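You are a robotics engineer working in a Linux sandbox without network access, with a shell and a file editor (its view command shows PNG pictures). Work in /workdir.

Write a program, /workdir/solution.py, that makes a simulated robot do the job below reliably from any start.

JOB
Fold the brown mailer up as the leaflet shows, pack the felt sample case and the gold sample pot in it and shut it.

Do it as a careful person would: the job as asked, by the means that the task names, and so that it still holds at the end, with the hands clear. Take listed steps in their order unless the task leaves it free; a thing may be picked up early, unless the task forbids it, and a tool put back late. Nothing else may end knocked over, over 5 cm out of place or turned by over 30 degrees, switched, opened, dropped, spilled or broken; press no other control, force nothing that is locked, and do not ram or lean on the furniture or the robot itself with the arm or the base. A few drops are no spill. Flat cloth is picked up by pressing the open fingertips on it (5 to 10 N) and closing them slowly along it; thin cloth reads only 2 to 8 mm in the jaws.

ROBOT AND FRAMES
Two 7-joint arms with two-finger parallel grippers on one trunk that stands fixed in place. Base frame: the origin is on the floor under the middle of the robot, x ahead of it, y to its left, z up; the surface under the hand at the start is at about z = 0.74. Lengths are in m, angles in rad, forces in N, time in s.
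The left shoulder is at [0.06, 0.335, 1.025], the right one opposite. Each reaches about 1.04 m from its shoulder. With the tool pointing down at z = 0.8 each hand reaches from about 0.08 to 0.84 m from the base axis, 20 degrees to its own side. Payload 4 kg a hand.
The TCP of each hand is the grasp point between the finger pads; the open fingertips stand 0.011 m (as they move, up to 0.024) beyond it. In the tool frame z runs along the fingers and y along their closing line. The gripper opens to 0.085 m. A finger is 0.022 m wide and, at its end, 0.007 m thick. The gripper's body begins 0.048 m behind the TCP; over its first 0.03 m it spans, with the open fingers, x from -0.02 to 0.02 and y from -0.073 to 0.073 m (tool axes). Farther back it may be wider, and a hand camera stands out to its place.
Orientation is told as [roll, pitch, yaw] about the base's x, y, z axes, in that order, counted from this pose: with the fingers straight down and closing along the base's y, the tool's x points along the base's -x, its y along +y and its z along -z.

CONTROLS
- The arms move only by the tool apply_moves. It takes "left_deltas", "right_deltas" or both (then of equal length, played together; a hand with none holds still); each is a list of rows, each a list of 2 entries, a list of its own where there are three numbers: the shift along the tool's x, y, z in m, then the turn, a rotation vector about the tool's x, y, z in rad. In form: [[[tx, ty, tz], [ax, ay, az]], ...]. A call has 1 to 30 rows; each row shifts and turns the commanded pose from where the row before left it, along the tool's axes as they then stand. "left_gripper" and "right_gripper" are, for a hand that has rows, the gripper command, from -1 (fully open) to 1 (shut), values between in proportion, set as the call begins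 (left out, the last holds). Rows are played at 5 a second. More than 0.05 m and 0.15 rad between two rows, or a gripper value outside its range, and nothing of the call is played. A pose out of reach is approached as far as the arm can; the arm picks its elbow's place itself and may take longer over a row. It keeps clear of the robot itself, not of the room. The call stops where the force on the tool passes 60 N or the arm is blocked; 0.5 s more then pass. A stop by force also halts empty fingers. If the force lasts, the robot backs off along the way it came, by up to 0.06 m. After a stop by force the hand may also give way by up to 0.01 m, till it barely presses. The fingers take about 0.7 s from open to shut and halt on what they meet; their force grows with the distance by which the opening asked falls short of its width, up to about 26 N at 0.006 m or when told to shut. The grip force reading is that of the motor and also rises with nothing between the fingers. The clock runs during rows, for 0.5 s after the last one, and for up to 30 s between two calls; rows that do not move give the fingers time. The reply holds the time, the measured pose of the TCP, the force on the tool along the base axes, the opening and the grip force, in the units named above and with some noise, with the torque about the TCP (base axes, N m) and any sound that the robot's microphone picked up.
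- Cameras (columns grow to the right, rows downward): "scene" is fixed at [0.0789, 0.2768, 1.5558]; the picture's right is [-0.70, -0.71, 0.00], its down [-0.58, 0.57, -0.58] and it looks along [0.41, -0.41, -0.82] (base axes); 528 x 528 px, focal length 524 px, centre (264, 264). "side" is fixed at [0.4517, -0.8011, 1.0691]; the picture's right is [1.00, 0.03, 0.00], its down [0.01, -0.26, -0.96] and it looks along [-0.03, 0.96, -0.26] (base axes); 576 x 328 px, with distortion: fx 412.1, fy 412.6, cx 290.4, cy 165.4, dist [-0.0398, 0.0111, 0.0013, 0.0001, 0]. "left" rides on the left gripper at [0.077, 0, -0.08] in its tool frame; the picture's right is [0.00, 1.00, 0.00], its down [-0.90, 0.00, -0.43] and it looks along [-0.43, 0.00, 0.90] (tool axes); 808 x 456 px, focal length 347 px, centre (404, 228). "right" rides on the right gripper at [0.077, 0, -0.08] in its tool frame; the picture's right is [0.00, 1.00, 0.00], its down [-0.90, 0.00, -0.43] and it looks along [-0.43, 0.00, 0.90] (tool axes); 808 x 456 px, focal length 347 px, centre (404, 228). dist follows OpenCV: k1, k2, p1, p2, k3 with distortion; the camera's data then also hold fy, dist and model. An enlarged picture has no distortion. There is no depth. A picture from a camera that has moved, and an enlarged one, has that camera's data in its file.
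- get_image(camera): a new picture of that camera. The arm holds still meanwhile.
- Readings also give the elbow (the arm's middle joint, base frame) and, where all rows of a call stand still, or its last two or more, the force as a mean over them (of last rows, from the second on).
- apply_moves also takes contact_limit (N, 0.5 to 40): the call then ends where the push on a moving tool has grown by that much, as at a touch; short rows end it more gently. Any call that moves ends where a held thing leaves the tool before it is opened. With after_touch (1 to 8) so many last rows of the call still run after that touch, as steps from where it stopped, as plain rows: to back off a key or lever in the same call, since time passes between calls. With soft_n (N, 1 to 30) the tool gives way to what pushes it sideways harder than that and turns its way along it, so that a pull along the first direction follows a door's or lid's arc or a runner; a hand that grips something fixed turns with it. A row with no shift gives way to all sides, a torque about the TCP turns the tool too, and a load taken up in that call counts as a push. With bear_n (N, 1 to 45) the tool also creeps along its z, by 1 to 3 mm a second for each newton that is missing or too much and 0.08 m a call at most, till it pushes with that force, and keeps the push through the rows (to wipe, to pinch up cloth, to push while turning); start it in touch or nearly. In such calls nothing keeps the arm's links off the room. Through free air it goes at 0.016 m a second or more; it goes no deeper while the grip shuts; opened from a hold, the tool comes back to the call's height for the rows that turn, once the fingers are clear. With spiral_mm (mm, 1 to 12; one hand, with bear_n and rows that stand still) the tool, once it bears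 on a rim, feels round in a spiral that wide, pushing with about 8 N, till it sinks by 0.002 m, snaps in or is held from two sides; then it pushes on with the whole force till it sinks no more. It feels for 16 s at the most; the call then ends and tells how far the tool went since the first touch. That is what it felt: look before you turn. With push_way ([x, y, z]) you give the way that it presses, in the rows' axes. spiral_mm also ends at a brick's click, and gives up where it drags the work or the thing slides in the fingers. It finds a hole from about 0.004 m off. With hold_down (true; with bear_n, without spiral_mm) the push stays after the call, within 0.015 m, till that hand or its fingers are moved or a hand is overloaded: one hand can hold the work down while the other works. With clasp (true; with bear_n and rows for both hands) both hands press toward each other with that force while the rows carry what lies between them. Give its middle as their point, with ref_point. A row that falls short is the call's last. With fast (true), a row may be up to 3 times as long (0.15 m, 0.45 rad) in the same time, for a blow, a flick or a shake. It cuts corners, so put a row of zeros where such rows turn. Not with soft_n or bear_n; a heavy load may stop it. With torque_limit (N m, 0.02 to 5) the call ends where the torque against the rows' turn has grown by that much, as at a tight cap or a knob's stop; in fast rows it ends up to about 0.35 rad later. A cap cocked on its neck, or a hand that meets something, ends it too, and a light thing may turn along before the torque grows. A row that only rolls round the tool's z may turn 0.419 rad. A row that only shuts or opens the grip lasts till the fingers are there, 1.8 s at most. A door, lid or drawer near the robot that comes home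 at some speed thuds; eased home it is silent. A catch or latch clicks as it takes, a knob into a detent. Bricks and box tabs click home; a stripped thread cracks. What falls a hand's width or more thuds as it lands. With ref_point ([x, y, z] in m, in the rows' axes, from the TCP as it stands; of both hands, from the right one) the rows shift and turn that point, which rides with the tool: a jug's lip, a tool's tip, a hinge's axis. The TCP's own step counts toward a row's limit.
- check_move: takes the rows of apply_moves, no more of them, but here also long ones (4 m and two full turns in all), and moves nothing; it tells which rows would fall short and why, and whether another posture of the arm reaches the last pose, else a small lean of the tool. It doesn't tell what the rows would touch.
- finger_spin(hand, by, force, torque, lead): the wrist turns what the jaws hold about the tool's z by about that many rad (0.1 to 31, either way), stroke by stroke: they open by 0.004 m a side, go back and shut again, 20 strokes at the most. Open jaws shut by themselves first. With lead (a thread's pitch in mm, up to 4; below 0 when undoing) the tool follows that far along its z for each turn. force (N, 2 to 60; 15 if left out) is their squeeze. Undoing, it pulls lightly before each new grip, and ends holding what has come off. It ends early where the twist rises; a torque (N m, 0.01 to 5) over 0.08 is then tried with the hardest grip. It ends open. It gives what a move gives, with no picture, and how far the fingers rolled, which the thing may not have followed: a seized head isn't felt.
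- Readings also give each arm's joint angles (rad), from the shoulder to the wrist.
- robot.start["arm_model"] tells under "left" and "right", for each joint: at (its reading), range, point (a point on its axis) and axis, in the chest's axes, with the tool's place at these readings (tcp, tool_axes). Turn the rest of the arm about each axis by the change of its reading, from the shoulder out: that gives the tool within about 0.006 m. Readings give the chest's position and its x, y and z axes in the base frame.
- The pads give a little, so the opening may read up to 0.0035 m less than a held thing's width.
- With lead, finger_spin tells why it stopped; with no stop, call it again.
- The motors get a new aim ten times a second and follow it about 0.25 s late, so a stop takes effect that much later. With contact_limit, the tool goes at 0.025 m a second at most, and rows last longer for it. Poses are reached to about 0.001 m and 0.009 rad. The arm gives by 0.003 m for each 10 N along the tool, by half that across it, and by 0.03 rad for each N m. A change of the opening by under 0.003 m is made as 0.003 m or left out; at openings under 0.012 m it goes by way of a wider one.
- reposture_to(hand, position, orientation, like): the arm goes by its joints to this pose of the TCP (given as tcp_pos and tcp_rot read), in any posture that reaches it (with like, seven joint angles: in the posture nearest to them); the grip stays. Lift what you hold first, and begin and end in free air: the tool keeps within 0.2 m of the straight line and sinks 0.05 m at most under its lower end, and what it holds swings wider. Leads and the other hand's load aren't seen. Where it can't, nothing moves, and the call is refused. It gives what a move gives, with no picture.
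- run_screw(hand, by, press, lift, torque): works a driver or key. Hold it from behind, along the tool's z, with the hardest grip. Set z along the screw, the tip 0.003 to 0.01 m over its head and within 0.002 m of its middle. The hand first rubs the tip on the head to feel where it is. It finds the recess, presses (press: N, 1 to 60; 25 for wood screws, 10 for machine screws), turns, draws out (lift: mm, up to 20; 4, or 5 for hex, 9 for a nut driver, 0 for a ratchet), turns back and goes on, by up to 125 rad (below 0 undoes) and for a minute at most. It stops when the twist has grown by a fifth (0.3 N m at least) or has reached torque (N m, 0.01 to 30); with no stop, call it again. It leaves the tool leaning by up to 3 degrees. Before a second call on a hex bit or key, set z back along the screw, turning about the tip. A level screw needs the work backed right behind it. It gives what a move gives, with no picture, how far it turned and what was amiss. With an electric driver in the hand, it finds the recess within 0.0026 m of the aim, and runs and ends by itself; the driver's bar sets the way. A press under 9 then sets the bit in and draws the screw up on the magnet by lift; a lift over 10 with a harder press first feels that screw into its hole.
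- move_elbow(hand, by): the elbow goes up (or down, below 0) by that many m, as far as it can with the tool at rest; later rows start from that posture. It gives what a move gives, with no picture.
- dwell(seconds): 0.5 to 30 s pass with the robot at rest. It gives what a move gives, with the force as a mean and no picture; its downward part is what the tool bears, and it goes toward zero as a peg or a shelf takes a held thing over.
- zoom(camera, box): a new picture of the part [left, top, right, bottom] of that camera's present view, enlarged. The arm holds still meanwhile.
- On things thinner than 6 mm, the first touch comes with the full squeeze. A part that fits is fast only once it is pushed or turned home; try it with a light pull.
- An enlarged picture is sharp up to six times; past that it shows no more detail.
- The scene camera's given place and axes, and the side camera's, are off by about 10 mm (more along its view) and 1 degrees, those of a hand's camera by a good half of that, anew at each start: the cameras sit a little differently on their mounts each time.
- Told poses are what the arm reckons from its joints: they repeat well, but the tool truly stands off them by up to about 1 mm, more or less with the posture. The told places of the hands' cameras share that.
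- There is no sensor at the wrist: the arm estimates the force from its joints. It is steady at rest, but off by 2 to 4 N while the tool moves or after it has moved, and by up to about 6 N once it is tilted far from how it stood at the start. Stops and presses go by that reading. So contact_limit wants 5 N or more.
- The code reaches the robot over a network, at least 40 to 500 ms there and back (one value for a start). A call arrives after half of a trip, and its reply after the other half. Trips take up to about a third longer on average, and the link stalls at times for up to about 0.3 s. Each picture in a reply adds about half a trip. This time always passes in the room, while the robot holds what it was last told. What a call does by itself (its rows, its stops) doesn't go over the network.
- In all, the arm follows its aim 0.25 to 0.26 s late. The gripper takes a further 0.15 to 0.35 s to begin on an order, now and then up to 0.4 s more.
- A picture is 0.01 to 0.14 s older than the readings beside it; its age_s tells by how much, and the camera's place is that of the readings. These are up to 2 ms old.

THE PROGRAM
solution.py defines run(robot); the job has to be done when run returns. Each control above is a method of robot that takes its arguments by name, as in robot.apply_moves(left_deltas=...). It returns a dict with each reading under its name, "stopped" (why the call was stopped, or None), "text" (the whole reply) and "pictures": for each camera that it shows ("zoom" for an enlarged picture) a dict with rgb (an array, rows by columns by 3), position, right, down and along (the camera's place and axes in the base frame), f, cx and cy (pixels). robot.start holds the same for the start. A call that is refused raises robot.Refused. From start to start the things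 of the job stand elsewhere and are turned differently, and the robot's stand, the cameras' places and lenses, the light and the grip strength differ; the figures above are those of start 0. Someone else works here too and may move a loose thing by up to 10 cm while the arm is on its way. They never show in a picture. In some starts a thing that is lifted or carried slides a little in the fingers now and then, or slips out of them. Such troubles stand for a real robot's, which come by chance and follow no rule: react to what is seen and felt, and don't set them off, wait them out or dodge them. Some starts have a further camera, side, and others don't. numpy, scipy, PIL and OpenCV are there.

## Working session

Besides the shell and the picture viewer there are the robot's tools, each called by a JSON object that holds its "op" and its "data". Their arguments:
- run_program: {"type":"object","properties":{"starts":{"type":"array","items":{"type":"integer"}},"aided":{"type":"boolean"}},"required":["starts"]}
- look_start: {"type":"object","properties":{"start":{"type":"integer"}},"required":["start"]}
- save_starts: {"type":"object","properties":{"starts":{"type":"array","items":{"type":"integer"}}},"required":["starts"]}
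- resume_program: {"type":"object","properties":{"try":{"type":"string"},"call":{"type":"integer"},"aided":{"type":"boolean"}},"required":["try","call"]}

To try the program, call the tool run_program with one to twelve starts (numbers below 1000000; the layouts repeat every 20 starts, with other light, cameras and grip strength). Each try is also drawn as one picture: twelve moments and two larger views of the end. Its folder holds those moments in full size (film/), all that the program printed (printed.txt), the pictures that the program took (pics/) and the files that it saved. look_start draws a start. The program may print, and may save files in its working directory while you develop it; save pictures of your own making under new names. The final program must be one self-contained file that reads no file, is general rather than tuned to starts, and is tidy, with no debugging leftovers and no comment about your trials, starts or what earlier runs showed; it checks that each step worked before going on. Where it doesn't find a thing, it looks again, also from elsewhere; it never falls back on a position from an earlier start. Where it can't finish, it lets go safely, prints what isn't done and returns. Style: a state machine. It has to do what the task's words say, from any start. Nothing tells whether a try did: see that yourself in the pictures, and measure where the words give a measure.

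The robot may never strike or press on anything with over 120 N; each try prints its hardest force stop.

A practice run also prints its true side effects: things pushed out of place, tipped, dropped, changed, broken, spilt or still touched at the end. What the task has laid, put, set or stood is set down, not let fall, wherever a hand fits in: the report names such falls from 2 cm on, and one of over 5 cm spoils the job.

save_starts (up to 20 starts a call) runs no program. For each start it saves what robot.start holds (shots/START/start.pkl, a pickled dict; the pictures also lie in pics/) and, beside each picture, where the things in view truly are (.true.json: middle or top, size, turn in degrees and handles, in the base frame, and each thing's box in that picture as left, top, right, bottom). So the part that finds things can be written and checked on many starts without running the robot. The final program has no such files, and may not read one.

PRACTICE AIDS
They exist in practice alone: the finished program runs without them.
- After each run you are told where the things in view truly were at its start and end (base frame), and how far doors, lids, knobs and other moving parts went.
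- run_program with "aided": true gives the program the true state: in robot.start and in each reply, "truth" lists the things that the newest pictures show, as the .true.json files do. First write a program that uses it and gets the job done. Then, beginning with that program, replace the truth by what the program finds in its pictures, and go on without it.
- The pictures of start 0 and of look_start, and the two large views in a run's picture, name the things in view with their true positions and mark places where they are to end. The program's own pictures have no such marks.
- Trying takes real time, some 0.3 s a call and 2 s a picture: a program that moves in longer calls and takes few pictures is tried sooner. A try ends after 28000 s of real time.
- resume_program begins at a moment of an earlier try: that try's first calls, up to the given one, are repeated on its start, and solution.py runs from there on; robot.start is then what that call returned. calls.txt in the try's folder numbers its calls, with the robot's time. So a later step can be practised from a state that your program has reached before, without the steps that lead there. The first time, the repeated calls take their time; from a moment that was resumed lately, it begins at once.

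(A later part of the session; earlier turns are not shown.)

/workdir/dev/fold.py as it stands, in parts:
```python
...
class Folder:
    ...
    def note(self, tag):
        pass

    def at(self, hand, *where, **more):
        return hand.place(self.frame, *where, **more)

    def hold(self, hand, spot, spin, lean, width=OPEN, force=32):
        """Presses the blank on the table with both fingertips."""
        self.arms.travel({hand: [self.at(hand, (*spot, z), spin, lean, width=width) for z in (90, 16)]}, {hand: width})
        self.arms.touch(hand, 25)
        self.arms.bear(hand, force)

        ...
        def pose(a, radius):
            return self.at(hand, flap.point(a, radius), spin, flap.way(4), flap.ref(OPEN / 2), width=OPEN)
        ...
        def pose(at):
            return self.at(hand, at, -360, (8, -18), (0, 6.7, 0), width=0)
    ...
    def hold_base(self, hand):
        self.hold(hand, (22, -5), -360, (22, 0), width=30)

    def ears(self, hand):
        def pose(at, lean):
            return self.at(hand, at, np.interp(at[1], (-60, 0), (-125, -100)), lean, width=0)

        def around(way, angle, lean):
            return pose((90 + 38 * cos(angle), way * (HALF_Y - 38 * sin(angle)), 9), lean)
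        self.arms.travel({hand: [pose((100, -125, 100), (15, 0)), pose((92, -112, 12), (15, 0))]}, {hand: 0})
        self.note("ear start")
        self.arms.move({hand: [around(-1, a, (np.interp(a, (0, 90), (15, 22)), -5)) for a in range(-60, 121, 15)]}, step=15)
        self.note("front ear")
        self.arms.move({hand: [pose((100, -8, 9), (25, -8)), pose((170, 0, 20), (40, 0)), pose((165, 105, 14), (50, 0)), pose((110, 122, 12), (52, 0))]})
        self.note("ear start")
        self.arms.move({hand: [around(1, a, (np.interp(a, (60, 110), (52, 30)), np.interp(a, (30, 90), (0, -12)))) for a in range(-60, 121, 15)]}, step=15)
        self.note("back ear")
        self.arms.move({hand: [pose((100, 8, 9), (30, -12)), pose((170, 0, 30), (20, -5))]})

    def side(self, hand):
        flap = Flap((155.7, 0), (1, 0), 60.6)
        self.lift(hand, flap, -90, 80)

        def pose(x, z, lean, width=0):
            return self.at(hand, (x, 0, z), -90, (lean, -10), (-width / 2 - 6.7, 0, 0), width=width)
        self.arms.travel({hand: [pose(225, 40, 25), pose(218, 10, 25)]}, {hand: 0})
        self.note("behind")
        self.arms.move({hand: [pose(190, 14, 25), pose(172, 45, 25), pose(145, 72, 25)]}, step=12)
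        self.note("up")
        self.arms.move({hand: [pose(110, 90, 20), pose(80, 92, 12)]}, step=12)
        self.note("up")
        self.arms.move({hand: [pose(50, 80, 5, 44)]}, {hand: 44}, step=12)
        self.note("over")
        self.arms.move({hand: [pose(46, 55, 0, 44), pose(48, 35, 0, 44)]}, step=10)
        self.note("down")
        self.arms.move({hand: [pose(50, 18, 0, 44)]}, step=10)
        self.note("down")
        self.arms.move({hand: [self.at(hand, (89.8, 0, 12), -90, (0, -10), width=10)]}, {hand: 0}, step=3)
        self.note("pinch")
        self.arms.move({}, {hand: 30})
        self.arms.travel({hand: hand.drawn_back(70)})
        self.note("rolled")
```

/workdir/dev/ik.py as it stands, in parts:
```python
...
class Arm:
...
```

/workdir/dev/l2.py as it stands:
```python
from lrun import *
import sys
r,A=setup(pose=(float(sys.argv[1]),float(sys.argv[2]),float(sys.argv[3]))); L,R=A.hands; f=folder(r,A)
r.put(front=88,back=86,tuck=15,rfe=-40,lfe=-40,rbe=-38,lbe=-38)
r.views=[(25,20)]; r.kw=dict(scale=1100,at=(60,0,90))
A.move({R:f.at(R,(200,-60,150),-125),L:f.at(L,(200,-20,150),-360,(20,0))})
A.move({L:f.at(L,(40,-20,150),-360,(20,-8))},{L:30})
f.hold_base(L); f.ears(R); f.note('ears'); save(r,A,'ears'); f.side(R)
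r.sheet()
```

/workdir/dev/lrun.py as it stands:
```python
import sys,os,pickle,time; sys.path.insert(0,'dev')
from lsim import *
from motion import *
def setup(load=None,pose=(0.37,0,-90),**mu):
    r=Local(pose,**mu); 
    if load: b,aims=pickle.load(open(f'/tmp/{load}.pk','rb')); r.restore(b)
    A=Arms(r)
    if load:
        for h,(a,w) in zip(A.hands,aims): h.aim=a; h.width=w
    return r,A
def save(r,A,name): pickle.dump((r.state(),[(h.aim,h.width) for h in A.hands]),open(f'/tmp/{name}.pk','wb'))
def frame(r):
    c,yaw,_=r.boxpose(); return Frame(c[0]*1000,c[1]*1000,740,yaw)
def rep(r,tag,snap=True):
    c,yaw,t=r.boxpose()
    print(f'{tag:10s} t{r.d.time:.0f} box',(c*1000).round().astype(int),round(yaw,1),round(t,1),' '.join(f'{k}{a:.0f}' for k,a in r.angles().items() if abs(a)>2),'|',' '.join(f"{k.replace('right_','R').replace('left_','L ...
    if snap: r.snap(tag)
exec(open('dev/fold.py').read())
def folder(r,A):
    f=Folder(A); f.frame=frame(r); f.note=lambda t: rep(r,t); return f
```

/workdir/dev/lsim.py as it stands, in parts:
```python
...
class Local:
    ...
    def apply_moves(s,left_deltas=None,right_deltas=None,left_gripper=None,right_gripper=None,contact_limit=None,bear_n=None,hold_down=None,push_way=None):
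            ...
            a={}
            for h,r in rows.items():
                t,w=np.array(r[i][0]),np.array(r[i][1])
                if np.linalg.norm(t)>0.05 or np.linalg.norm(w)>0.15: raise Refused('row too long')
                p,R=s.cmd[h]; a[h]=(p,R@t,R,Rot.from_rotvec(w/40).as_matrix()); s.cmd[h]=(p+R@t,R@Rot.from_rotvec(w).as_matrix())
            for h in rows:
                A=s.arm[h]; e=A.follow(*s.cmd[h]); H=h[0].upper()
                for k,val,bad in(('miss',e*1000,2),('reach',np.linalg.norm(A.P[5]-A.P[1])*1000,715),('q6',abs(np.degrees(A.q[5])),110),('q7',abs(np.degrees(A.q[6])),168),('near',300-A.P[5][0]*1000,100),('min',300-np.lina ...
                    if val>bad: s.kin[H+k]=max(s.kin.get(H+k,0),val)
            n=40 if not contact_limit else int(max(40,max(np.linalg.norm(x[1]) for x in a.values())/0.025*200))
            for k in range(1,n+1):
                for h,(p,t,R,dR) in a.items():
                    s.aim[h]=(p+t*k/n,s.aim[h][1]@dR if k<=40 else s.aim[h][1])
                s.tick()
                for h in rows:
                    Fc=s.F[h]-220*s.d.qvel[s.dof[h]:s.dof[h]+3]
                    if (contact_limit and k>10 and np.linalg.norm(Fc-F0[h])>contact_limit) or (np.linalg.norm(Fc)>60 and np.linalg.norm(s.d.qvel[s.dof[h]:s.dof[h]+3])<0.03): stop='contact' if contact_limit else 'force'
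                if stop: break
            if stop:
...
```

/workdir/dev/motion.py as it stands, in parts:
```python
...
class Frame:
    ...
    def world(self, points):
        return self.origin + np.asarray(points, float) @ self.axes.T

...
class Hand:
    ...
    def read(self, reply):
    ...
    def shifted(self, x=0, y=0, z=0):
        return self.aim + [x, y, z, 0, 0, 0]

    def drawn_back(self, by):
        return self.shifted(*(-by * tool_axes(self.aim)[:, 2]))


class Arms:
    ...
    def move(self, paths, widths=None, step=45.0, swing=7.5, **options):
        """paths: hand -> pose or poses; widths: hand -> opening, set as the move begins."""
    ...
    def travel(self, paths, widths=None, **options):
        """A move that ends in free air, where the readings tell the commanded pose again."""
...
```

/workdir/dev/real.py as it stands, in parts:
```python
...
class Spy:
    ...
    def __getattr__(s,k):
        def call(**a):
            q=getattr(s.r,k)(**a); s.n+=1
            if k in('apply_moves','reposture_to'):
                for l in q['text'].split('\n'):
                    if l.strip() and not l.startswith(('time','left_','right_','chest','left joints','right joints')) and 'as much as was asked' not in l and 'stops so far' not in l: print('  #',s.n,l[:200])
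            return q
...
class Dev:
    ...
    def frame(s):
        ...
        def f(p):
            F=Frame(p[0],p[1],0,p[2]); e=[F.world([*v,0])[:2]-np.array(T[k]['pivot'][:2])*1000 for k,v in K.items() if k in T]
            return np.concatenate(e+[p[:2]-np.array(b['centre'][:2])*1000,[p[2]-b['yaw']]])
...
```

```bash
cd /workdir; python - <<'E'
s=open('dev/fold.py').read()
s=s.replace('''self.hold(hand, (22, -5), -360, (22, 0), width=30)''','''self.hold(hand, (62, -8), -90, (25, -3), width=0)''')
open('dev/fold.py','w').write(s)
s=open('dev/lsim.py').read()
s=s.replace("if val>bad: s.kin[H+k]=max(s.kin.get(H+k,0),val)","""if val>bad:
                        if k=='miss' and val>s.kin.get(H+k,0): s.missq=np.degrees(A.q).round()
                        s.kin[H+k]=max(s.kin.get(H+k,0),val)""")
open('dev/lsim.py','w').write(s)
s=open('dev/lrun.py').read()
s=s.replace("for k,v in r.kin.items()]);","for k,v in r.kin.items()],r.missq if any('miss' in k for k in r.kin) else '');")
open('dev/lrun.py','w').write(s)
s=open('dev/l2.py').read()
s=s.replace("L:f.at(L,(200,-20,150),-360,(20,0))})\nA.move({L:f.at(L,(40,-20,150),-360,(20,-8))},{L:30})","L:f.at(L,(200,-20,150),-90,(20,0))})\nA.move({L:f.at(L,(62,-20,150),-90,(20,-8))},{L:0})")
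open('dev/l2.py','w').write(s)
E
python -c "
import sys; sys.path.insert(0,'dev')
from ik import *
print(np.degrees(Arm('right').rng).round().tolist())"; python dev/l2.py 0.437 -0.022 -99
```

```text
[[-175.0, 175.0], [-126.0, 126.0], [-175.0, 175.0], [2.0, 145.0], [-175.0, 175.0], [-117.0, 117.0], [-175.0, 175.0]]
ear start  t10 box [437 -22 741] -98.9 0.0 front87 back87 tuck15 rfe-40 rbe-38 lfe-40 lbe-38 | Lpad0:base=34 
front ear  t13 box [437 -22 741] -98.9 0.0 front87 back87 tuck15 rfe139 rbe-38 lfe-40 lbe-38 | Lpad0:base=34 Rfoll0:rfe=2 Rpad0:rfe=3 Rback0:rfe=2 
ear start  t16 box [437 -22 741] -98.8 0.0 front88 back87 tuck15 rfe73 rbe-38 lfe-40 lbe-38 | Lpad0:base=34 Rpad0:rfe=2 Rback0:rfe=0 
back ear   t19 box [438 -21 741] -98.3 0.0 front88 back86 tuck15 rfe73 rbe130 rwing5 lfe-40 lbe-38 | Lpad0:base=38 Rpad1:rbe=1 Rpad0:rbe=3 Rblock:rwing=16 
ears       t20 box [438 -21 741] -98.3 0.0 front87 back87 tuck15 rfe71 rbe68 rwing5 lfe-40 lbe-38 | Lpad0:base=34 Rpad0:rbe=2 Rknuckle1:rfe=0 
lifted     t27 box [438 -21 741] -98.3 0.0 front84 back83 tuck15 rfe87 rbe87 rwing4 rout77 rtop-38 rin-46 lfe-40 lbe-38 | Lpad0:base=41 Rpad1:table=6 Rpad1:rin=9 Rpad0:rout=2 
behind     t30 box [438 -21 741] -98.0 0.0 front85 back82 tuck15 rfe77 rbe73 rwing4 rout32 rtop-14 rin-19 lfe-40 lbe-38 | Lpad0:base=42 Rpad1:rin=2 
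up         t33 box [439 -20 741] -97.8 0.1 front84 back82 tuck15 rfe85 rbe84 rwing4 rout63 rin-8 lfe-40 lbe-38 | Lpad0:base=41 Rback0:rin=2 Rfoll0:rin=5 
up         t35 box [439 -20 741] -97.7 0.0 front86 back85 tuck15 rfe90 rbe90 rwing4 rout90 rtop20 lfe-40 lbe-38 | Lpad0:base=41 Rback0:rin=2 Rfoll0:rin=5 
over       t36 box [439 -20 741] -97.6 0.0 front87 back86 tuck15 rfe89 rbe89 rwing4 rout84 rtop60 rin18 lfe-40 lbe-38 | Lpad0:base=40 Rback0:rin=1 Rpad0:rin=3 
down       t37 box [439 -20 741] -97.5 0.0 front87 back86 tuck15 rfe88 rbe88 rwing4 rout76 rtop103 rin3 lfe-40 lbe-38 | Lpad0:base=41 Rpad0:rin=12 Rpad1:rtop=48 Rpad1:rin=7 Traceback (most recent call last):
  File "/workdir/dev/l2.py", line 8, in <module>
    f.hold_base(L); f.ears(R); f.note('ears'); save(r,A,'ears'); f.side(R)
                                                                 ~~~~~~^^^
  File "<string>", line 155, in side
  File "/workdir/dev/motion.py", line 163, in move
    raise Trouble(stop)
motion.Trouble: force
```

```bash
cd /workdir; python - <<'E'
s=open('dev/fold.py').read()
s=s.replace("(np.interp(a, (60, 110), (52, 30)), np.interp(a, (30, 90), (0, -12)))","(np.interp(a, (45, 105), (48, 42)), np.interp(a, (30, 90), (0, -12)))")
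s=s.replace("pose((165, 105, 14), (50, 0)), pose((110, 122, 12), (52, 0))","pose((165, 105, 14), (48, 0)), pose((110, 122, 12), (48, 0))")
s=s.replace("[pose((100, 8, 9), (30, -12)), pose((170, 0, 30), (20, -5))]","[pose((100, 8, 9), (42, -12)), pose((170, 0, 30), (25, -5))]")
old=s[s.index("        self.arms.move({hand: [pose(110, 90, 20)"):]
new='''        self.arms.move({hand: [pose(110, 90, 20), pose(80, 92, 18), pose(48, 86, 18)]}, step=12)
        self.note("up")

        def astride(inner, outer):
            gap = np.subtract(outer, inner)
            width, (x, z) = np.hypot(*gap), np.add(inner, outer) / 2
            lean = np.degrees(np.arctan2(-gap[1], gap[0]))
            return self.at(hand, (x, 0, z), -90, (lean, -10), width=width), width
        for inner, outer in (((54, 86), (128, 62)), ((54, 60), (112, 42)), ((56, 48), (98, 36)), ((58, 28), (96, 22)),
                             ((72, 16), (95, 16)), ((85, 16), (94.6, 16))):
            goal, width = astride(inner, outer)
            self.arms.move({hand: goal}, {hand: width}, step=10)
            self.note("roll")
        self.arms.move({}, {hand: 0})
        self.note("pinch")
        self.arms.move({}, {hand: 30})
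        self.arms.travel({hand: hand.drawn_back(70)})
        self.note("rolled")
'''
s=s.replace(old,new)
open('dev/fold.py','w').write(s)
s=open('dev/real.py').read()
s=s.replace("if k in('apply_moves','reposture_to'):","if k in('apply_moves','reposture_to','dwell'):")
open('dev/real.py','w').write(s)
E
python dev/l2.py 0.437 -0.022 -99 | cut -c1-250
```

```text
ear start  t10 box [437 -22 741] -98.9 0.0 front87 back87 tuck15 rfe-40 rbe-38 lfe-40 lbe-38 | Lpad0:base=34 
front ear  t13 box [437 -22 741] -98.9 0.0 front87 back87 tuck15 rfe139 rbe-38 lfe-40 lbe-38 | Lpad0:base=34 Rfoll0:rfe=2 Rpad0:rfe=3 Rback0:rfe=2 
ear start  t16 box [437 -22 741] -98.8 0.0 front88 back87 tuck15 rfe73 rbe-38 lfe-40 lbe-38 | Lpad0:base=34 Rpad0:rfe=2 Rback0:rfe=0 
back ear   t19 box [437 -22 741] -98.9 0.0 front88 back90 tuck15 rfe73 rbe133 lfe-40 lbe-38 | Lpad0:base=34 Rpad1:rbe=2 Rpad0:rbe=2 
ears       t20 box [437 -22 741] -98.8 0.0 front88 back87 tuck15 rfe73 rbe70 lfe-40 lbe-38 | Lpad0:base=34 Rpad0:rbe=2 
lifted     t28 box [437 -21 741] -98.9 0.0 front84 back83 tuck15 rfe87 rbe87 rout77 rtop-38 rin-47 lfe-40 lbe-38 | Lpad0:base=41 Rpad1:table=6 Rpad1:rin=10 Rpad0:rout=3 
behind     t31 box [437 -21 741] -98.6 0.0 front85 back82 tuck15 rfe78 rbe73 rout33 rtop-14 rin-19 lfe-40 lbe-38 | Lpad0:base=41 Rpad1:rin=2 
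up         t33 box [438 -21 741] -98.5 0.0 front84 back82 tuck15 rfe85 rbe84 rout64 rin-8 lfe-40 lbe-38 | Lpad0:base=40 Rback0:rin=1 Rfoll0:rin=2 
up         t36 box [438 -21 741] -98.3 0.0 front87 back86 tuck15 rfe89 rbe89 rout84 rtop59 rin13 lfe-40 lbe-38 | Lpad0:base=41 Rback0:rin=1 Rfoll0:rin=6 Rpad0:rin=2 
roll       t37 box [438 -21 741] -98.1 0.0 front85 back83 tuck15 rfe77 rbe73 rout30 rtop58 rin38 lfe-40 lbe-38 | Lpad0:base=39 Rpad0:rin=2 Rpad1:rin=3 
roll       t38 box [438 -20 741] -98.0 0.0 front89 back89 tuck15 rfe82 rbe82 rout26 rtop94 rin33 lfe-40 lbe-38 | Lpad0:base=38 Rpad1:rin=21 
roll       t39 box [438 -20 741] -97.9 0.0 front89 back89 tuck15 rfe92 rbe92 rout31 rtop119 rin4 lfe-40 lbe-38 | Lpad0:base=37 Rpad1:rin=48 Traceback (most recent call last):
  File "/workdir/dev/l2.py", line 8, in <module>
    f.hold_base(L); f.ears(R); f.note('ears'); save(r,A,'ears'); f.side(R)
                                                                 ~~~~~~^^^
  File "<string>", line 160, in side
  File "/workdir/dev/motion.py", line 163, in move
    raise Trouble(stop)
motion.Trouble: force
```

```bash
cd /workdir; python - <<'E'
s=open('dev/fold.py').read()
a=s.index("        self.arms.move({hand: [pose(190, 14, 25)"); b=s.index("        def astride")
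s=s[:a]+'''        self.arms.move({hand: [pose(190, 14, 25), pose(172, 45, 22), pose(145, 72, 18)]}, step=12)
        self.note("up")
        self.arms.move({}, {hand: 72})
        self.note("spread")
        self.arms.move({hand: [pose(80, 92, 18, 72), pose(52, 84, 18, 72), pose(48, 64, 18, 72)]}, step=12)
        self.note("over")

'''+s[b:]
s=s.replace("(((54, 86), (128, 62)), ((54, 60), (112, 42)), ((56, 48), (98, 36)), ((58, 28), (96, 22)),","(((56, 56), (108, 40)), ((56, 48), (96, 36)), ((58, 28), (95, 22)),")
open('dev/fold.py','w').write(s)
E
python dev/l2.py 0.437 -0.022 -99 | cut -c1-250 | tail -11
```

```text
behind     t31 box [437 -21 741] -98.6 0.0 front85 back82 tuck15 rfe78 rbe73 rout33 rtop-14 rin-19 lfe-40 lbe-38 | Lpad0:base=41 Rpad1:rin=2 
up         t33 box [438 -21 741] -98.5 0.0 front84 back83 tuck15 rfe86 rbe85 rout69 rtop-4 rin-12 lfe-40 lbe-38 | Lpad0:base=39 Rback0:rin=1 Rfoll0:rin=5 
spread     t34 box [438 -21 741] -98.4 0.0 front85 back84 tuck15 rfe88 rbe88 rout80 rtop4 rin-4 lfe-40 lbe-38 | Lpad0:base=40 Rback0:rin=1 Rfoll0:rin=5 
over       t37 box [438 -21 741] -98.1 0.0 front86 back86 tuck15 rfe88 rbe88 rout78 rtop63 rin43 lfe-40 lbe-38 | Lpad0:base=41 Rback0:rin=2 Rpad0:rin=3 
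roll       t37 box [438 -20 741] -98.0 0.0 front86 back86 tuck15 rfe87 rbe87 rout71 rtop64 rin54 lfe-40 lbe-38 | Lpad0:base=42 Rpad0:rin=1 
roll       t38 box [439 -20 741] -97.8 0.0 front87 back87 tuck15 rfe89 rbe89 rout84 rtop64 rin59 lfe-40 lbe-38 | Lpad0:base=39 Rpad0:rin=2 Rpad1:rout=6 
roll       t39 box [439 -20 741] -97.7 0.0 front87 back87 tuck15 rfe89 rbe89 rout86 rtop76 rin68 lfe-40 lbe-38 | Lpad0:base=41 Rpad0:rin=3 
roll       t40 box [439 -20 741] -97.7 0.0 front87 back88 tuck15 rfe89 rbe89 rout88 rtop84 rin81 lfe-40 lbe-38 | Lpad0:base=40 Rpad0:rin=2 Rpad1:rout=10 
roll       t40 box [439 -20 741] -97.7 0.0 front87 back88 tuck15 rfe89 rbe89 rout89 rtop90 rin90 lfe-40 lbe-38 | Lpad0:base=36 Rpad0:rin=4 Rpad1:rout=4 
pinch      t41 box [439 -20 741] -97.7 0.0 front87 back88 tuck15 rfe89 rbe89 rout89 rtop91 rin90 lfe-40 lbe-38 | Lpad0:base=36 Rpad0:rin=24 Rpad1:rout=25 
rolled     t43 box [439 -20 741] -97.6 0.0 front87 back89 tuck15 rfe90 rbe90 rout90 rtop90 rin90 lfe-40 lbe-38 | Lpad0:base=42 Rpad1:rout=25 Rpad0:rin=25 
```

```bash
cd /workdir; cat > dev/t1.py <<'E'
def trial(d,f,A,L,R):
    f.frame=d.frame()
    A.travel({L:[f.at(L,(150,-15,110),-360,(22,0)),f.at(L,(220,-15,150),-90,(22,0)),f.at(L,(62,-15,120),-90,(25,-3))]},{L:0})
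    f.frame=d.frame(); f.hold_base(L); d.at=f.frame.world((110,0,60)); d.half=110; d.note('hold')
    f.ears(R); f.note('ears'); f.frame=d.frame(); d.at=f.frame.world((110,0,60)); f.side(R)
E
cat dev/motion.py dev/fold.py dev/real.py dev/t1.py > solution.py
```

```text
(no output)
```

{"op": "resume_program", "data": {"try": "023_start14", "call": 113, "aided": true}}

```text
start 14: the program ran to its end; ended at 231 s after 52 calls; force stops 0; side effects: assay box is still touched; picture: runs/025_start14/film.png
truly, at the start (base frame, m): brown mailer middle [0.466, -0.018, 0.741], turned -97.0 degrees; felt sample case middle [0.491, 0.345, 0.748], turned 49.0 degrees; brown mailer inside top [0.47, -0.018, 0.743], turned -97.0 degrees; gold sample pot middle [0.426, -0.306, 0.748], turned 153.0 degrees; brown mailer left inner wall middle [0.488, 0.169, 0.741], turned to 0.0 degrees (shut 90.0, open 0.0); brown mailer left wall top middle [0.484, 0.137, 0.741], turned to 0.0 degrees (shut 90.0, open 0.0); brown mailer left outer wall middle [0.481, 0.105, 0.741], turned to -0.0 degrees (shut 90.0, open 0.0); brown mailer left back ear middle [0.564, 0.087, 0.741], turned to 0.0 degrees (shut 90.0, open 0.0); brown mailer left front ear middle [0.396, 0.106, 0.741], turned to -0.0 degrees (shut 90.0, open 0.0); brown mailer left lid wing middle [0.649, 0.066, 0.741], turned to 0.0 degrees (shut 90.0, open 0.0); brown mailer right inner wall middle [0.445, -0.205, 0.741], turned to 0.0 degrees (shut 90.0, open 0.0); brown mailer right wall top middle [0.448, -0.172, 0.741], turned to 0.0 degrees (shut 90.0, open 0.0); brown mailer back wall middle [0.552, -0.028, 0.741], turned to -0.0 degrees (shut 90.0, open 0.0); brown mailer right outer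 wall middle [0.452, -0.14, 0.741], turned to -0.0 degrees (shut 90.0, open 0.0); brown mailer right back ear middle [0.537, -0.141, 0.741], turned to 0.0 degrees (shut 90.0, open 0.0); brown mailer front wall middle [0.381, -0.008, 0.741], turned to 0.0 degrees (shut 90.0, open 0.0)
truly, at the end (base frame, m): brown mailer middle [0.439, -0.024, 0.741], turned -99.0 degrees; felt sample case middle [0.491, 0.345, 0.748], turned 49.0 degrees; brown mailer inside top [0.443, -0.025, 0.743], turned -99.0 degrees; gold sample pot middle [0.426, -0.306, 0.748], turned 153.0 degrees; brown mailer right inner wall middle [0.422, -0.132, 0.809], turned to 69.1 degrees (shut 90.0, open 0.0); brown mailer left outer wall middle [0.458, 0.097, 0.742], turned to 0.2 degrees (shut 90.0, open 0.0); brown mailer left front ear middle [0.38, 0.095, 0.767], turned to -40.7 degrees (shut 90.0, open 0.0); brown mailer right wall top middle [0.418, -0.155, 0.789], turned to 27.7 degrees (shut 90.0, open 0.0); brown mailer right front ear middle [0.388, -0.112, 0.773], turned to 79.5 degrees (shut 90.0, open 0.0); brown mailer left wall top middle [0.463, 0.13, 0.742], turned to -0.6 degrees (shut 90.0, open 0.0); brown mailer right lid wing middle [0.491, -0.137, 0.856], turned to 0.2 degrees (shut 90.0, open 0.0); brown mailer front wall middle [0.379, -0.015, 0.77], turned to 81.9 degrees (shut 90.0, open 0.0); brown mailer left back ear middle [0.527, 0.075, 0.768], turned to -28.6 degrees (shut 90.0, open 0.0); brown mailer right outer wall middle [0.421, -0.136, 0.764], turned to 49.0 degrees (shut 90.0, open 0.0); brown mailer right back ear middle [0.459, -0.122, 0.772], turned to 81.1 degrees (shut 90.0, open 0.0); brown mailer back wall middle [0.498, -0.034, 0.771], turned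 to 83.7 degrees (shut 90.0, open 0.0)
truly, parts that move: brown mailer left inner wall turns from 90 (shut) to 0 (open) degrees: 0 at the start, 0 to 0.9 on the way, 0.5 at the end; brown mailer left wall top turns from 90 (shut) to 0 (open) degrees: 0 at the start, -0.8 to 0 on the way, -0.6 at the end; brown mailer left outer wall turns from 90 (shut) to 0 (open) degrees: -0 at the start, -0.1 to 0.2 on the way, 0.2 at the end; brown mailer left back ear turns from 90 (shut) to 0 (open) degrees: 0 at the start, -37.8 to 0 on the way, -28.6 at the end; brown mailer left front ear turns from 90 (shut) to 0 (open) degrees: -0 at the start, -78.8 to -0 on the way, -40.7 at the end; brown mailer left lid wing turns from 90 (shut) to 0 (open) degrees: 0 at the start, 0 to 0.2 on the way, 0.1 at the end; brown mailer right inner wall turns from 90 (shut) to 0 (open) degrees: 0 at the start, 0 to 124.2 on the way, 69.1 at the end; brown mailer right wall top turns from 90 (shut) to 0 (open) degrees: 0 at the start, -3.1 to 57.5 on the way, 27.7 at the end
rt #13 t182 [0.437, -0.023, 0.741] -99.0 0 back79 front94 lbe-29 lfe-41 rfe-41 L[-6,6,34]w0e[0,0,-1] R[0,-2,0]w0e[0,-1,2]
front ear #15 t186 [0.438, -0.023, 0.741] -99.0 0 back79 front91 lbe-29 lfe-41 rbe-29 rfe142 L[-5,5,31]w0e[1,-1,-1] R[0,-2,0]w0e[0,0,1]
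ear start #17 t190 [0.438, -0.023, 0.741] -99.0 0 back79 front90 lbe-29 lfe-41 rbe-29 L[-5,5,31]w0e[1,-1,-1] R[-2,0,-1]w0e[0,0,2]
back ear  #19 t194 [0.438, -0.023, 0.741] -99.0 0 back84 front90 lbe-29 lfe-41 rbe130 rfe73 L[-5,5,31]w0e[1,-1,-1] R[-2,-2,0]w0e[-1,-1,1]
ears      #21 t196 [0.438, -0.023, 0.741] -99.0 0 back84 front89 lbe-29 lfe-41 rbe66 rfe67 L[-5,5,31]w0e[1,-1,-1] R[0,-2,-1]w0e[0,0,1]
frame [438.  -23.4 -98.7]
lifted    #27 t206 [0.438, -0.023, 0.741] -99.0 0 back84 front89 lbe-29 lfe-41 rbe66 rfe67 rin76 rtop6 L[-4,4,31]w0e[0,0,0] R[0,-4,7]w86e[0,-1,3]
behind    #30 t209 [0.438, -0.023, 0.741] -99.0 0 back84 front89 lbe-29 lfe-41 rfe67 rin36 L[-4,4,31]w0e[0,0,0] R[-1,-2,1]w0e[0,0,-1]
up        #32 t212 [0.438, -0.024, 0.741] -99.0 0 back82 front83 lbe-29 lfe-41 rbe67 rfe70 rin66 rout26 rtop9 L[-4,4,31]w0e[0,0,0] R[0,-3,-1]w0e[0,0,0]
spread    #34 t215 [0.438, -0.024, 0.741] -99.0 0 back78 front81 lbe-29 lfe-41 rbe74 rfe77 rin70 rout43 rtop10 L[-4,4,31]w0e[0,0,0] R[0,-3,0]w72e[0,0,0]
over      #36 t217 [0.438, -0.024, 0.741] -99.0 0 back78 front81 lbe-29 lfe-41 rbe87 rfe87 rin96 rout80 rtop12 L[-4,4,30]w0e[0,0,0] R[2,-3,1]w72e[0,0,0]
roll      #38 t219 [0.438, -0.024, 0.741] -99.0 0 back78 front81 lbe-29 lfe-41 rbe86 rfe87 rin104 rout78 rtop10 L[-4,4,31]w0e[0,0,0] R[0,-1,3]w55e[0,0,1]
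roll      #40 t221 [0.438, -0.024, 0.741] -99.0 0 back80 front81 lbe-29 lfe-41 rbe98 rfe88 rin115 rout85 L[-4,4,30]w0e[0,0,0] R[0,1,6]w48e[0,1,3]
roll      #42 t222 [0.438, -0.024, 0.741] -99.0 0 back82 front81 lbe-29 lfe-41 rbe111 rfe104 rin118 rout92 rtop-3 L[-4,4,32]w0e[0,0,0] R[-5,2,36]w46e[1,6,17]
roll      #44 t224 [0.439, -0.024, 0.741] -99.0 0 back83 front81 lbe-29 lfe-41 rbe106 rfe102 rin120 rout92 L[-4,4,31]w0e[0,0,0] R[-8,4,46]w43e[2,10,24]
roll      #46 t225 [0.439, -0.024, 0.741] -99.0 0 back84 front82 lbe-29 lfe-41 rbe90 rfe90 rin124 rout90 rtop51 L[-4,4,32]w0e[0,-1,0] R[0,0,1]w13e[1,1,0]
pinch     #48 t226 [0.439, -0.024, 0.741] -99.0 0 back84 front82 lbe-29 lfe-41 rbe90 rfe90 rin122 rout90 rtop58 L[-4,4,32]w0e[1,-1,0] R[2,-1,0]w9e[0,0,-1]
rolled    #52 t231 [0.439, -0.024, 0.741] -99.0 0 back84 front82 lbe-29 lfe-41 rbe81 rfe80 rin69 rout49 rtop28 L[-4,4,32]w0e[1,-1,0] R[-1,-2,-1]w30e[0,1,0]
```

```bash
cd /workdir; cut -c1-200 runs/025_start14/printed.txt | head -12
```

```text
frame [437.1 -22.3 -99. ]
frame [437.1 -22.3 -99. ]
hold      #11 t179 [0.437, -0.023, 0.741] -99.0 0 back79 front94 lbe-29 lfe-41 rfe-41 L[-6,6,31]w0e[0,0,-1] R[0,0,0]w0e[0,0,0]
ear start #13 t182 [0.437, -0.023, 0.741] -99.0 0 back79 front94 lbe-29 lfe-41 rfe-41 L[-6,6,34]w0e[0,0,-1] R[0,-2,0]w0e[0,-1,2]
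front ear #15 t186 [0.438, -0.023, 0.741] -99.0 0 back79 front91 lbe-29 lfe-41 rbe-29 rfe142 L[-5,5,31]w0e[1,-1,-1] R[0,-2,0]w0e[0,0,1]
ear start #17 t190 [0.438, -0.023, 0.741] -99.0 0 back79 front90 lbe-29 lfe-41 rbe-29 L[-5,5,31]w0e[1,-1,-1] R[-2,0,-1]w0e[0,0,2]
back ear  #19 t194 [0.438, -0.023, 0.741] -99.0 0 back84 front90 lbe-29 lfe-41 rbe130 rfe73 L[-5,5,31]w0e[1,-1,-1] R[-2,-2,0]w0e[-1,-1,1]
ears      #21 t196 [0.438, -0.023, 0.741] -99.0 0 back84 front89 lbe-29 lfe-41 rbe66 rfe67 L[-5,5,31]w0e[1,-1,-1] R[0,-2,-1]w0e[0,0,1]
frame [438.  -23.4 -98.7]
lifted    #27 t206 [0.438, -0.023, 0.741] -99.0 0 back84 front89 lbe-29 lfe-41 rbe66 rfe67 rin76 rtop6 L[-4,4,31]w0e[0,0,0] R[0,-4,7]w86e[0,-1,3]
behind    #30 t209 [0.438, -0.023, 0.741] -99.0 0 back84 front89 lbe-29 lfe-41 rfe67 rin36 L[-4,4,31]w0e[0,0,0] R[-1,-2,1]w0e[0,0,-1]
up        #32 t212 [0.438, -0.024, 0.741] -99.0 0 back82 front83 lbe-29 lfe-41 rbe67 rfe70 rin66 rout26 rtop9 L[-4,4,31]w0e[0,0,0] R[0,-3,-1]w0e[0,0,0]
```

View /workdir/runs/025_start14/sheet.png

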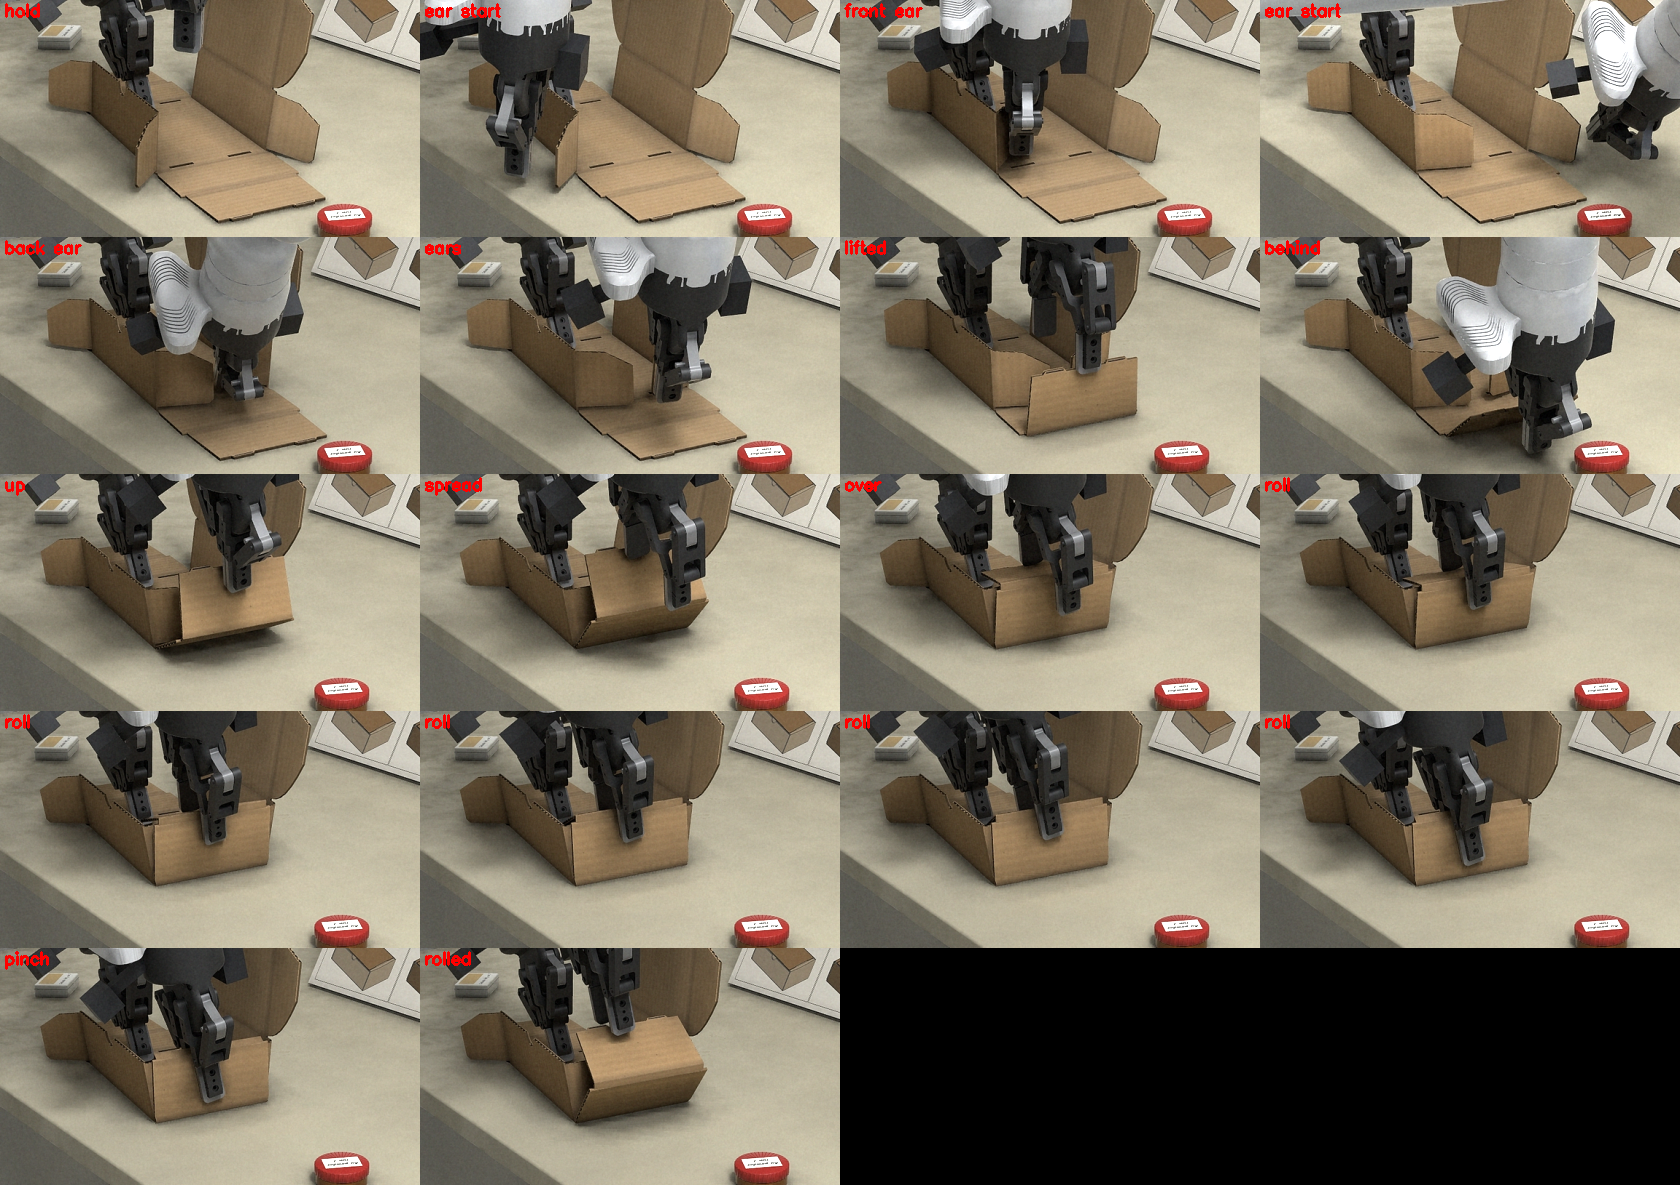

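```bash
cd /workdir; tail -22 runs/025_start14/calls.txt | tr '\n' ';'; cat > dev/t1.py <<'E'
def trial(d,f,A,L,R):
    f.frame=d.frame(); d.at=f.frame.world((90,0,40)); d.half=70; R.width=0; d.note('pinch')
    for i in range(4):
        A.move({R:R.shifted(z=-5)},step=2); d.note('down')
    A.move({R:R.shifted(z=10)},{R:30}); d.note('open')
E
cat dev/motion.py dev/fold.py dev/real.py dev/t1.py > solution.py
```

```text
144 212.3 s apply_moves;145 212.5 s zoom;146 214.6 s apply_moves;147 214.8 s zoom;148 217.2 s apply_moves;149 217.3 s zoom;150 218.9 s apply_moves;151 219.1 s zoom;152 220.6 s apply_moves;153 220.7 s zoom;154 221.9 s apply_moves;155 222.1 s zoom;156 224.0 s apply_moves;157 224.1 s zoom;158 225.2 s apply_moves;159 225.3 s zoom;160 226.4 s apply_moves;161 226.6 s zoom;162 228.9 s apply_moves;163 230.1 s apply_moves;164 231.2 s apply_moves;165 231.3 s zoom;
```

{"op": "resume_program", "data": {"try": "025_start14", "call": 160, "aided": true}}

```text
start 14: the program ran to its end; ended at 235 s after 14 calls; force stops 0; side effects: assay box is still touched; assay box right inner is still touched; picture: runs/026_start14/film.png
truly, at the start (base frame, m): brown mailer middle [0.466, -0.018, 0.741], turned -97.0 degrees; felt sample case middle [0.491, 0.345, 0.748], turned 49.0 degrees; brown mailer inside top [0.47, -0.018, 0.743], turned -97.0 degrees; gold sample pot middle [0.426, -0.306, 0.748], turned 153.0 degrees; brown mailer left inner wall middle [0.488, 0.169, 0.741], turned to 0.0 degrees (shut 90.0, open 0.0); brown mailer left wall top middle [0.484, 0.137, 0.741], turned to 0.0 degrees (shut 90.0, open 0.0); brown mailer left outer wall middle [0.481, 0.105, 0.741], turned to -0.0 degrees (shut 90.0, open 0.0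); brown mailer left back ear middle [0.564, 0.087, 0.741], turned to 0.0 degrees (shut 90.0, open 0.0); brown mailer left front ear middle [0.396, 0.106, 0.741], turned to -0.0 degrees (shut 90.0, open 0.0); brown mailer left lid wing middle [0.649, 0.066, 0.741], turned to 0.0 degrees (shut 90.0, open 0.0); brown mailer right inner wall middle [0.445, -0.205, 0.741], turned to 0.0 degrees (shut 90.0, open 0.0); brown mailer right wall top middle [0.448, -0.172, 0.741], turned to 0.0 degrees (shut 90.0, open 0.0); brown mailer back wall middle [0.552, -0.028, 0.741], turned to -0.0 degrees (shut 90.0, open 0.0); brown mailer right outer wall middle [0.452, -0.14, 0.741], turned to -0.0 degrees (shut 90.0, open 0.0); brown mailer right back ear middle [0.537, -0.141, 0.741], turned to 0.0 degrees (shut 90.0, open 0.0); brown mailer front wall middle [0.381, -0.008, 0.741], turned to 0.0 degrees (shut 90.0, open 0.0)
truly, at the end (base frame, m): brown mailer middle [0.439, -0.024, 0.741], turned -99.0 degrees; felt sample case middle [0.491, 0.345, 0.748], turned 49.0 degrees; brown mailer inside top [0.443, -0.025, 0.743], turned -99.0 degrees; gold sample pot middle [0.426, -0.306, 0.748], turned 153.0 degrees; brown mailer right outer wall middle [0.425, -0.116, 0.771], turned to 89.7 degrees (shut 90.0, open 0.0); brown mailer right inner wall middle [0.426, -0.105, 0.776], turned to 114.5 degrees (shut 90.0, open 0.0); brown mailer right front ear middle [0.39, -0.108, 0.773], turned to 89.5 degrees (shut 90.0, open 0.0); brown mailer right wall top middle [0.425, -0.114, 0.803], turned to 53.5 degrees (shut 90.0, open 0.0); brown mailer right back ear middle [0.459, -0.118, 0.772], turned to 89.5 degrees (shut 90.0, open 0.0); brown mailer left outer wall middle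 [0.458, 0.097, 0.742], turned to 0.1 degrees (shut 90.0, open 0.0); brown mailer left front ear middle [0.38, 0.095, 0.767], turned to -40.7 degrees (shut 90.0, open 0.0); brown mailer left wall top middle [0.463, 0.13, 0.742], turned to -0.6 degrees (shut 90.0, open 0.0); brown mailer front wall middle [0.379, -0.015, 0.77], turned to 81.9 degrees (shut 90.0, open 0.0); brown mailer left back ear middle [0.527, 0.075, 0.768], turned to -28.6 degrees (shut 90.0, open 0.0); brown mailer back wall middle [0.498, -0.033, 0.771], turned to 83.8 degrees (shut 90.0, open 0.0); brown mailer right lid wing middle [0.491, -0.137, 0.856], turned to 0.2 degrees (shut 90.0, open 0.0)
truly, parts that move: brown mailer left inner wall turns from 90 (shut) to 0 (open) degrees: 0 at the start, 0 to 0.5 on the way, 0.5 at the end; brown mailer left wall top turns from 90 (shut) to 0 (open) degrees: 0 at the start, -0.6 to 0 on the way, -0.6 at the end; brown mailer left outer wall turns from 90 (shut) to 0 (open) degrees: -0 at the start, -0 to 0.1 on the way, 0.1 at the end; brown mailer left back ear turns from 90 (shut) to 0 (open) degrees: 0 at the start, -28.7 to 0 on the way, -28.6 at the end; brown mailer left front ear turns from 90 (shut) to 0 (open) degrees: -0 at the start, -40.8 to -0 on the way, -40.7 at the end; brown mailer left lid wing turns from 90 (shut) to 0 (open) degrees: 0 at the start, 0 to 0.1 on the way, 0.1 at the end; brown mailer right inner wall turns from 90 (shut) to 0 (open) degrees: 0 at the start, 0 to 124.2 on the way, 114.5 at the end; brown mailer right wall top turns from 90 (shut) to 0 (open) degrees: 0 at the start, -3.1 to 61.3 on the way, 53.5 at the end
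frame [438.6 -23.9 -98.9]
pinch     #4 t226 [0.439, -0.024, 0.741] -99.0 0 back84 front82 lbe-29 lfe-41 rbe90 rfe90 rin122 rout90 rtop58 L[-4,4,32]w0e[0,0,0] R[2,-1,0]w9e[0,0,0]
down      #6 t229 [0.439, -0.024, 0.741] -99.0 0 back84 front82 lbe-29 lfe-41 rbe90 rfe90 rin121 rout90 rtop58 L[-4,4,32]w0e[0,0,0] R[0,-4,8]w9e[0,0,5]
down      #8 t230 [0.439, -0.024, 0.741] -99.0 0 back84 front82 lbe-29 lfe-41 rbe90 rfe90 rin121 rout90 rtop59 L[-4,4,32]w0e[0,0,0] R[-2,-5,19]w9e[0,0,10]
down      #10 t232 [0.439, -0.024, 0.741] -99.0 0 back84 front82 lbe-29 lfe-41 rbe90 rfe90 rin120 rout90 rtop60 L[-4,4,31]w0e[0,0,0] R[-5,-7,30]w9e[0,0,15]
down      #12 t233 [0.439, -0.024, 0.741] -99.0 0 back84 front82 lbe-29 lfe-41 rbe90 rfe90 rin118 rout90 rtop61 L[-4,4,32]w0e[0,0,0] R[-7,-8,38]w9e[1,0,19]
open      #14 t235 [0.439, -0.024, 0.741] -99.0 0 back84 front82 lbe-29 lfe-41 rbe90 rfe90 rin114 rout90 rtop54 L[-4,4,32]w0e[0,0,0] R[2,-1,-1]w30e[-1,0,2]
```

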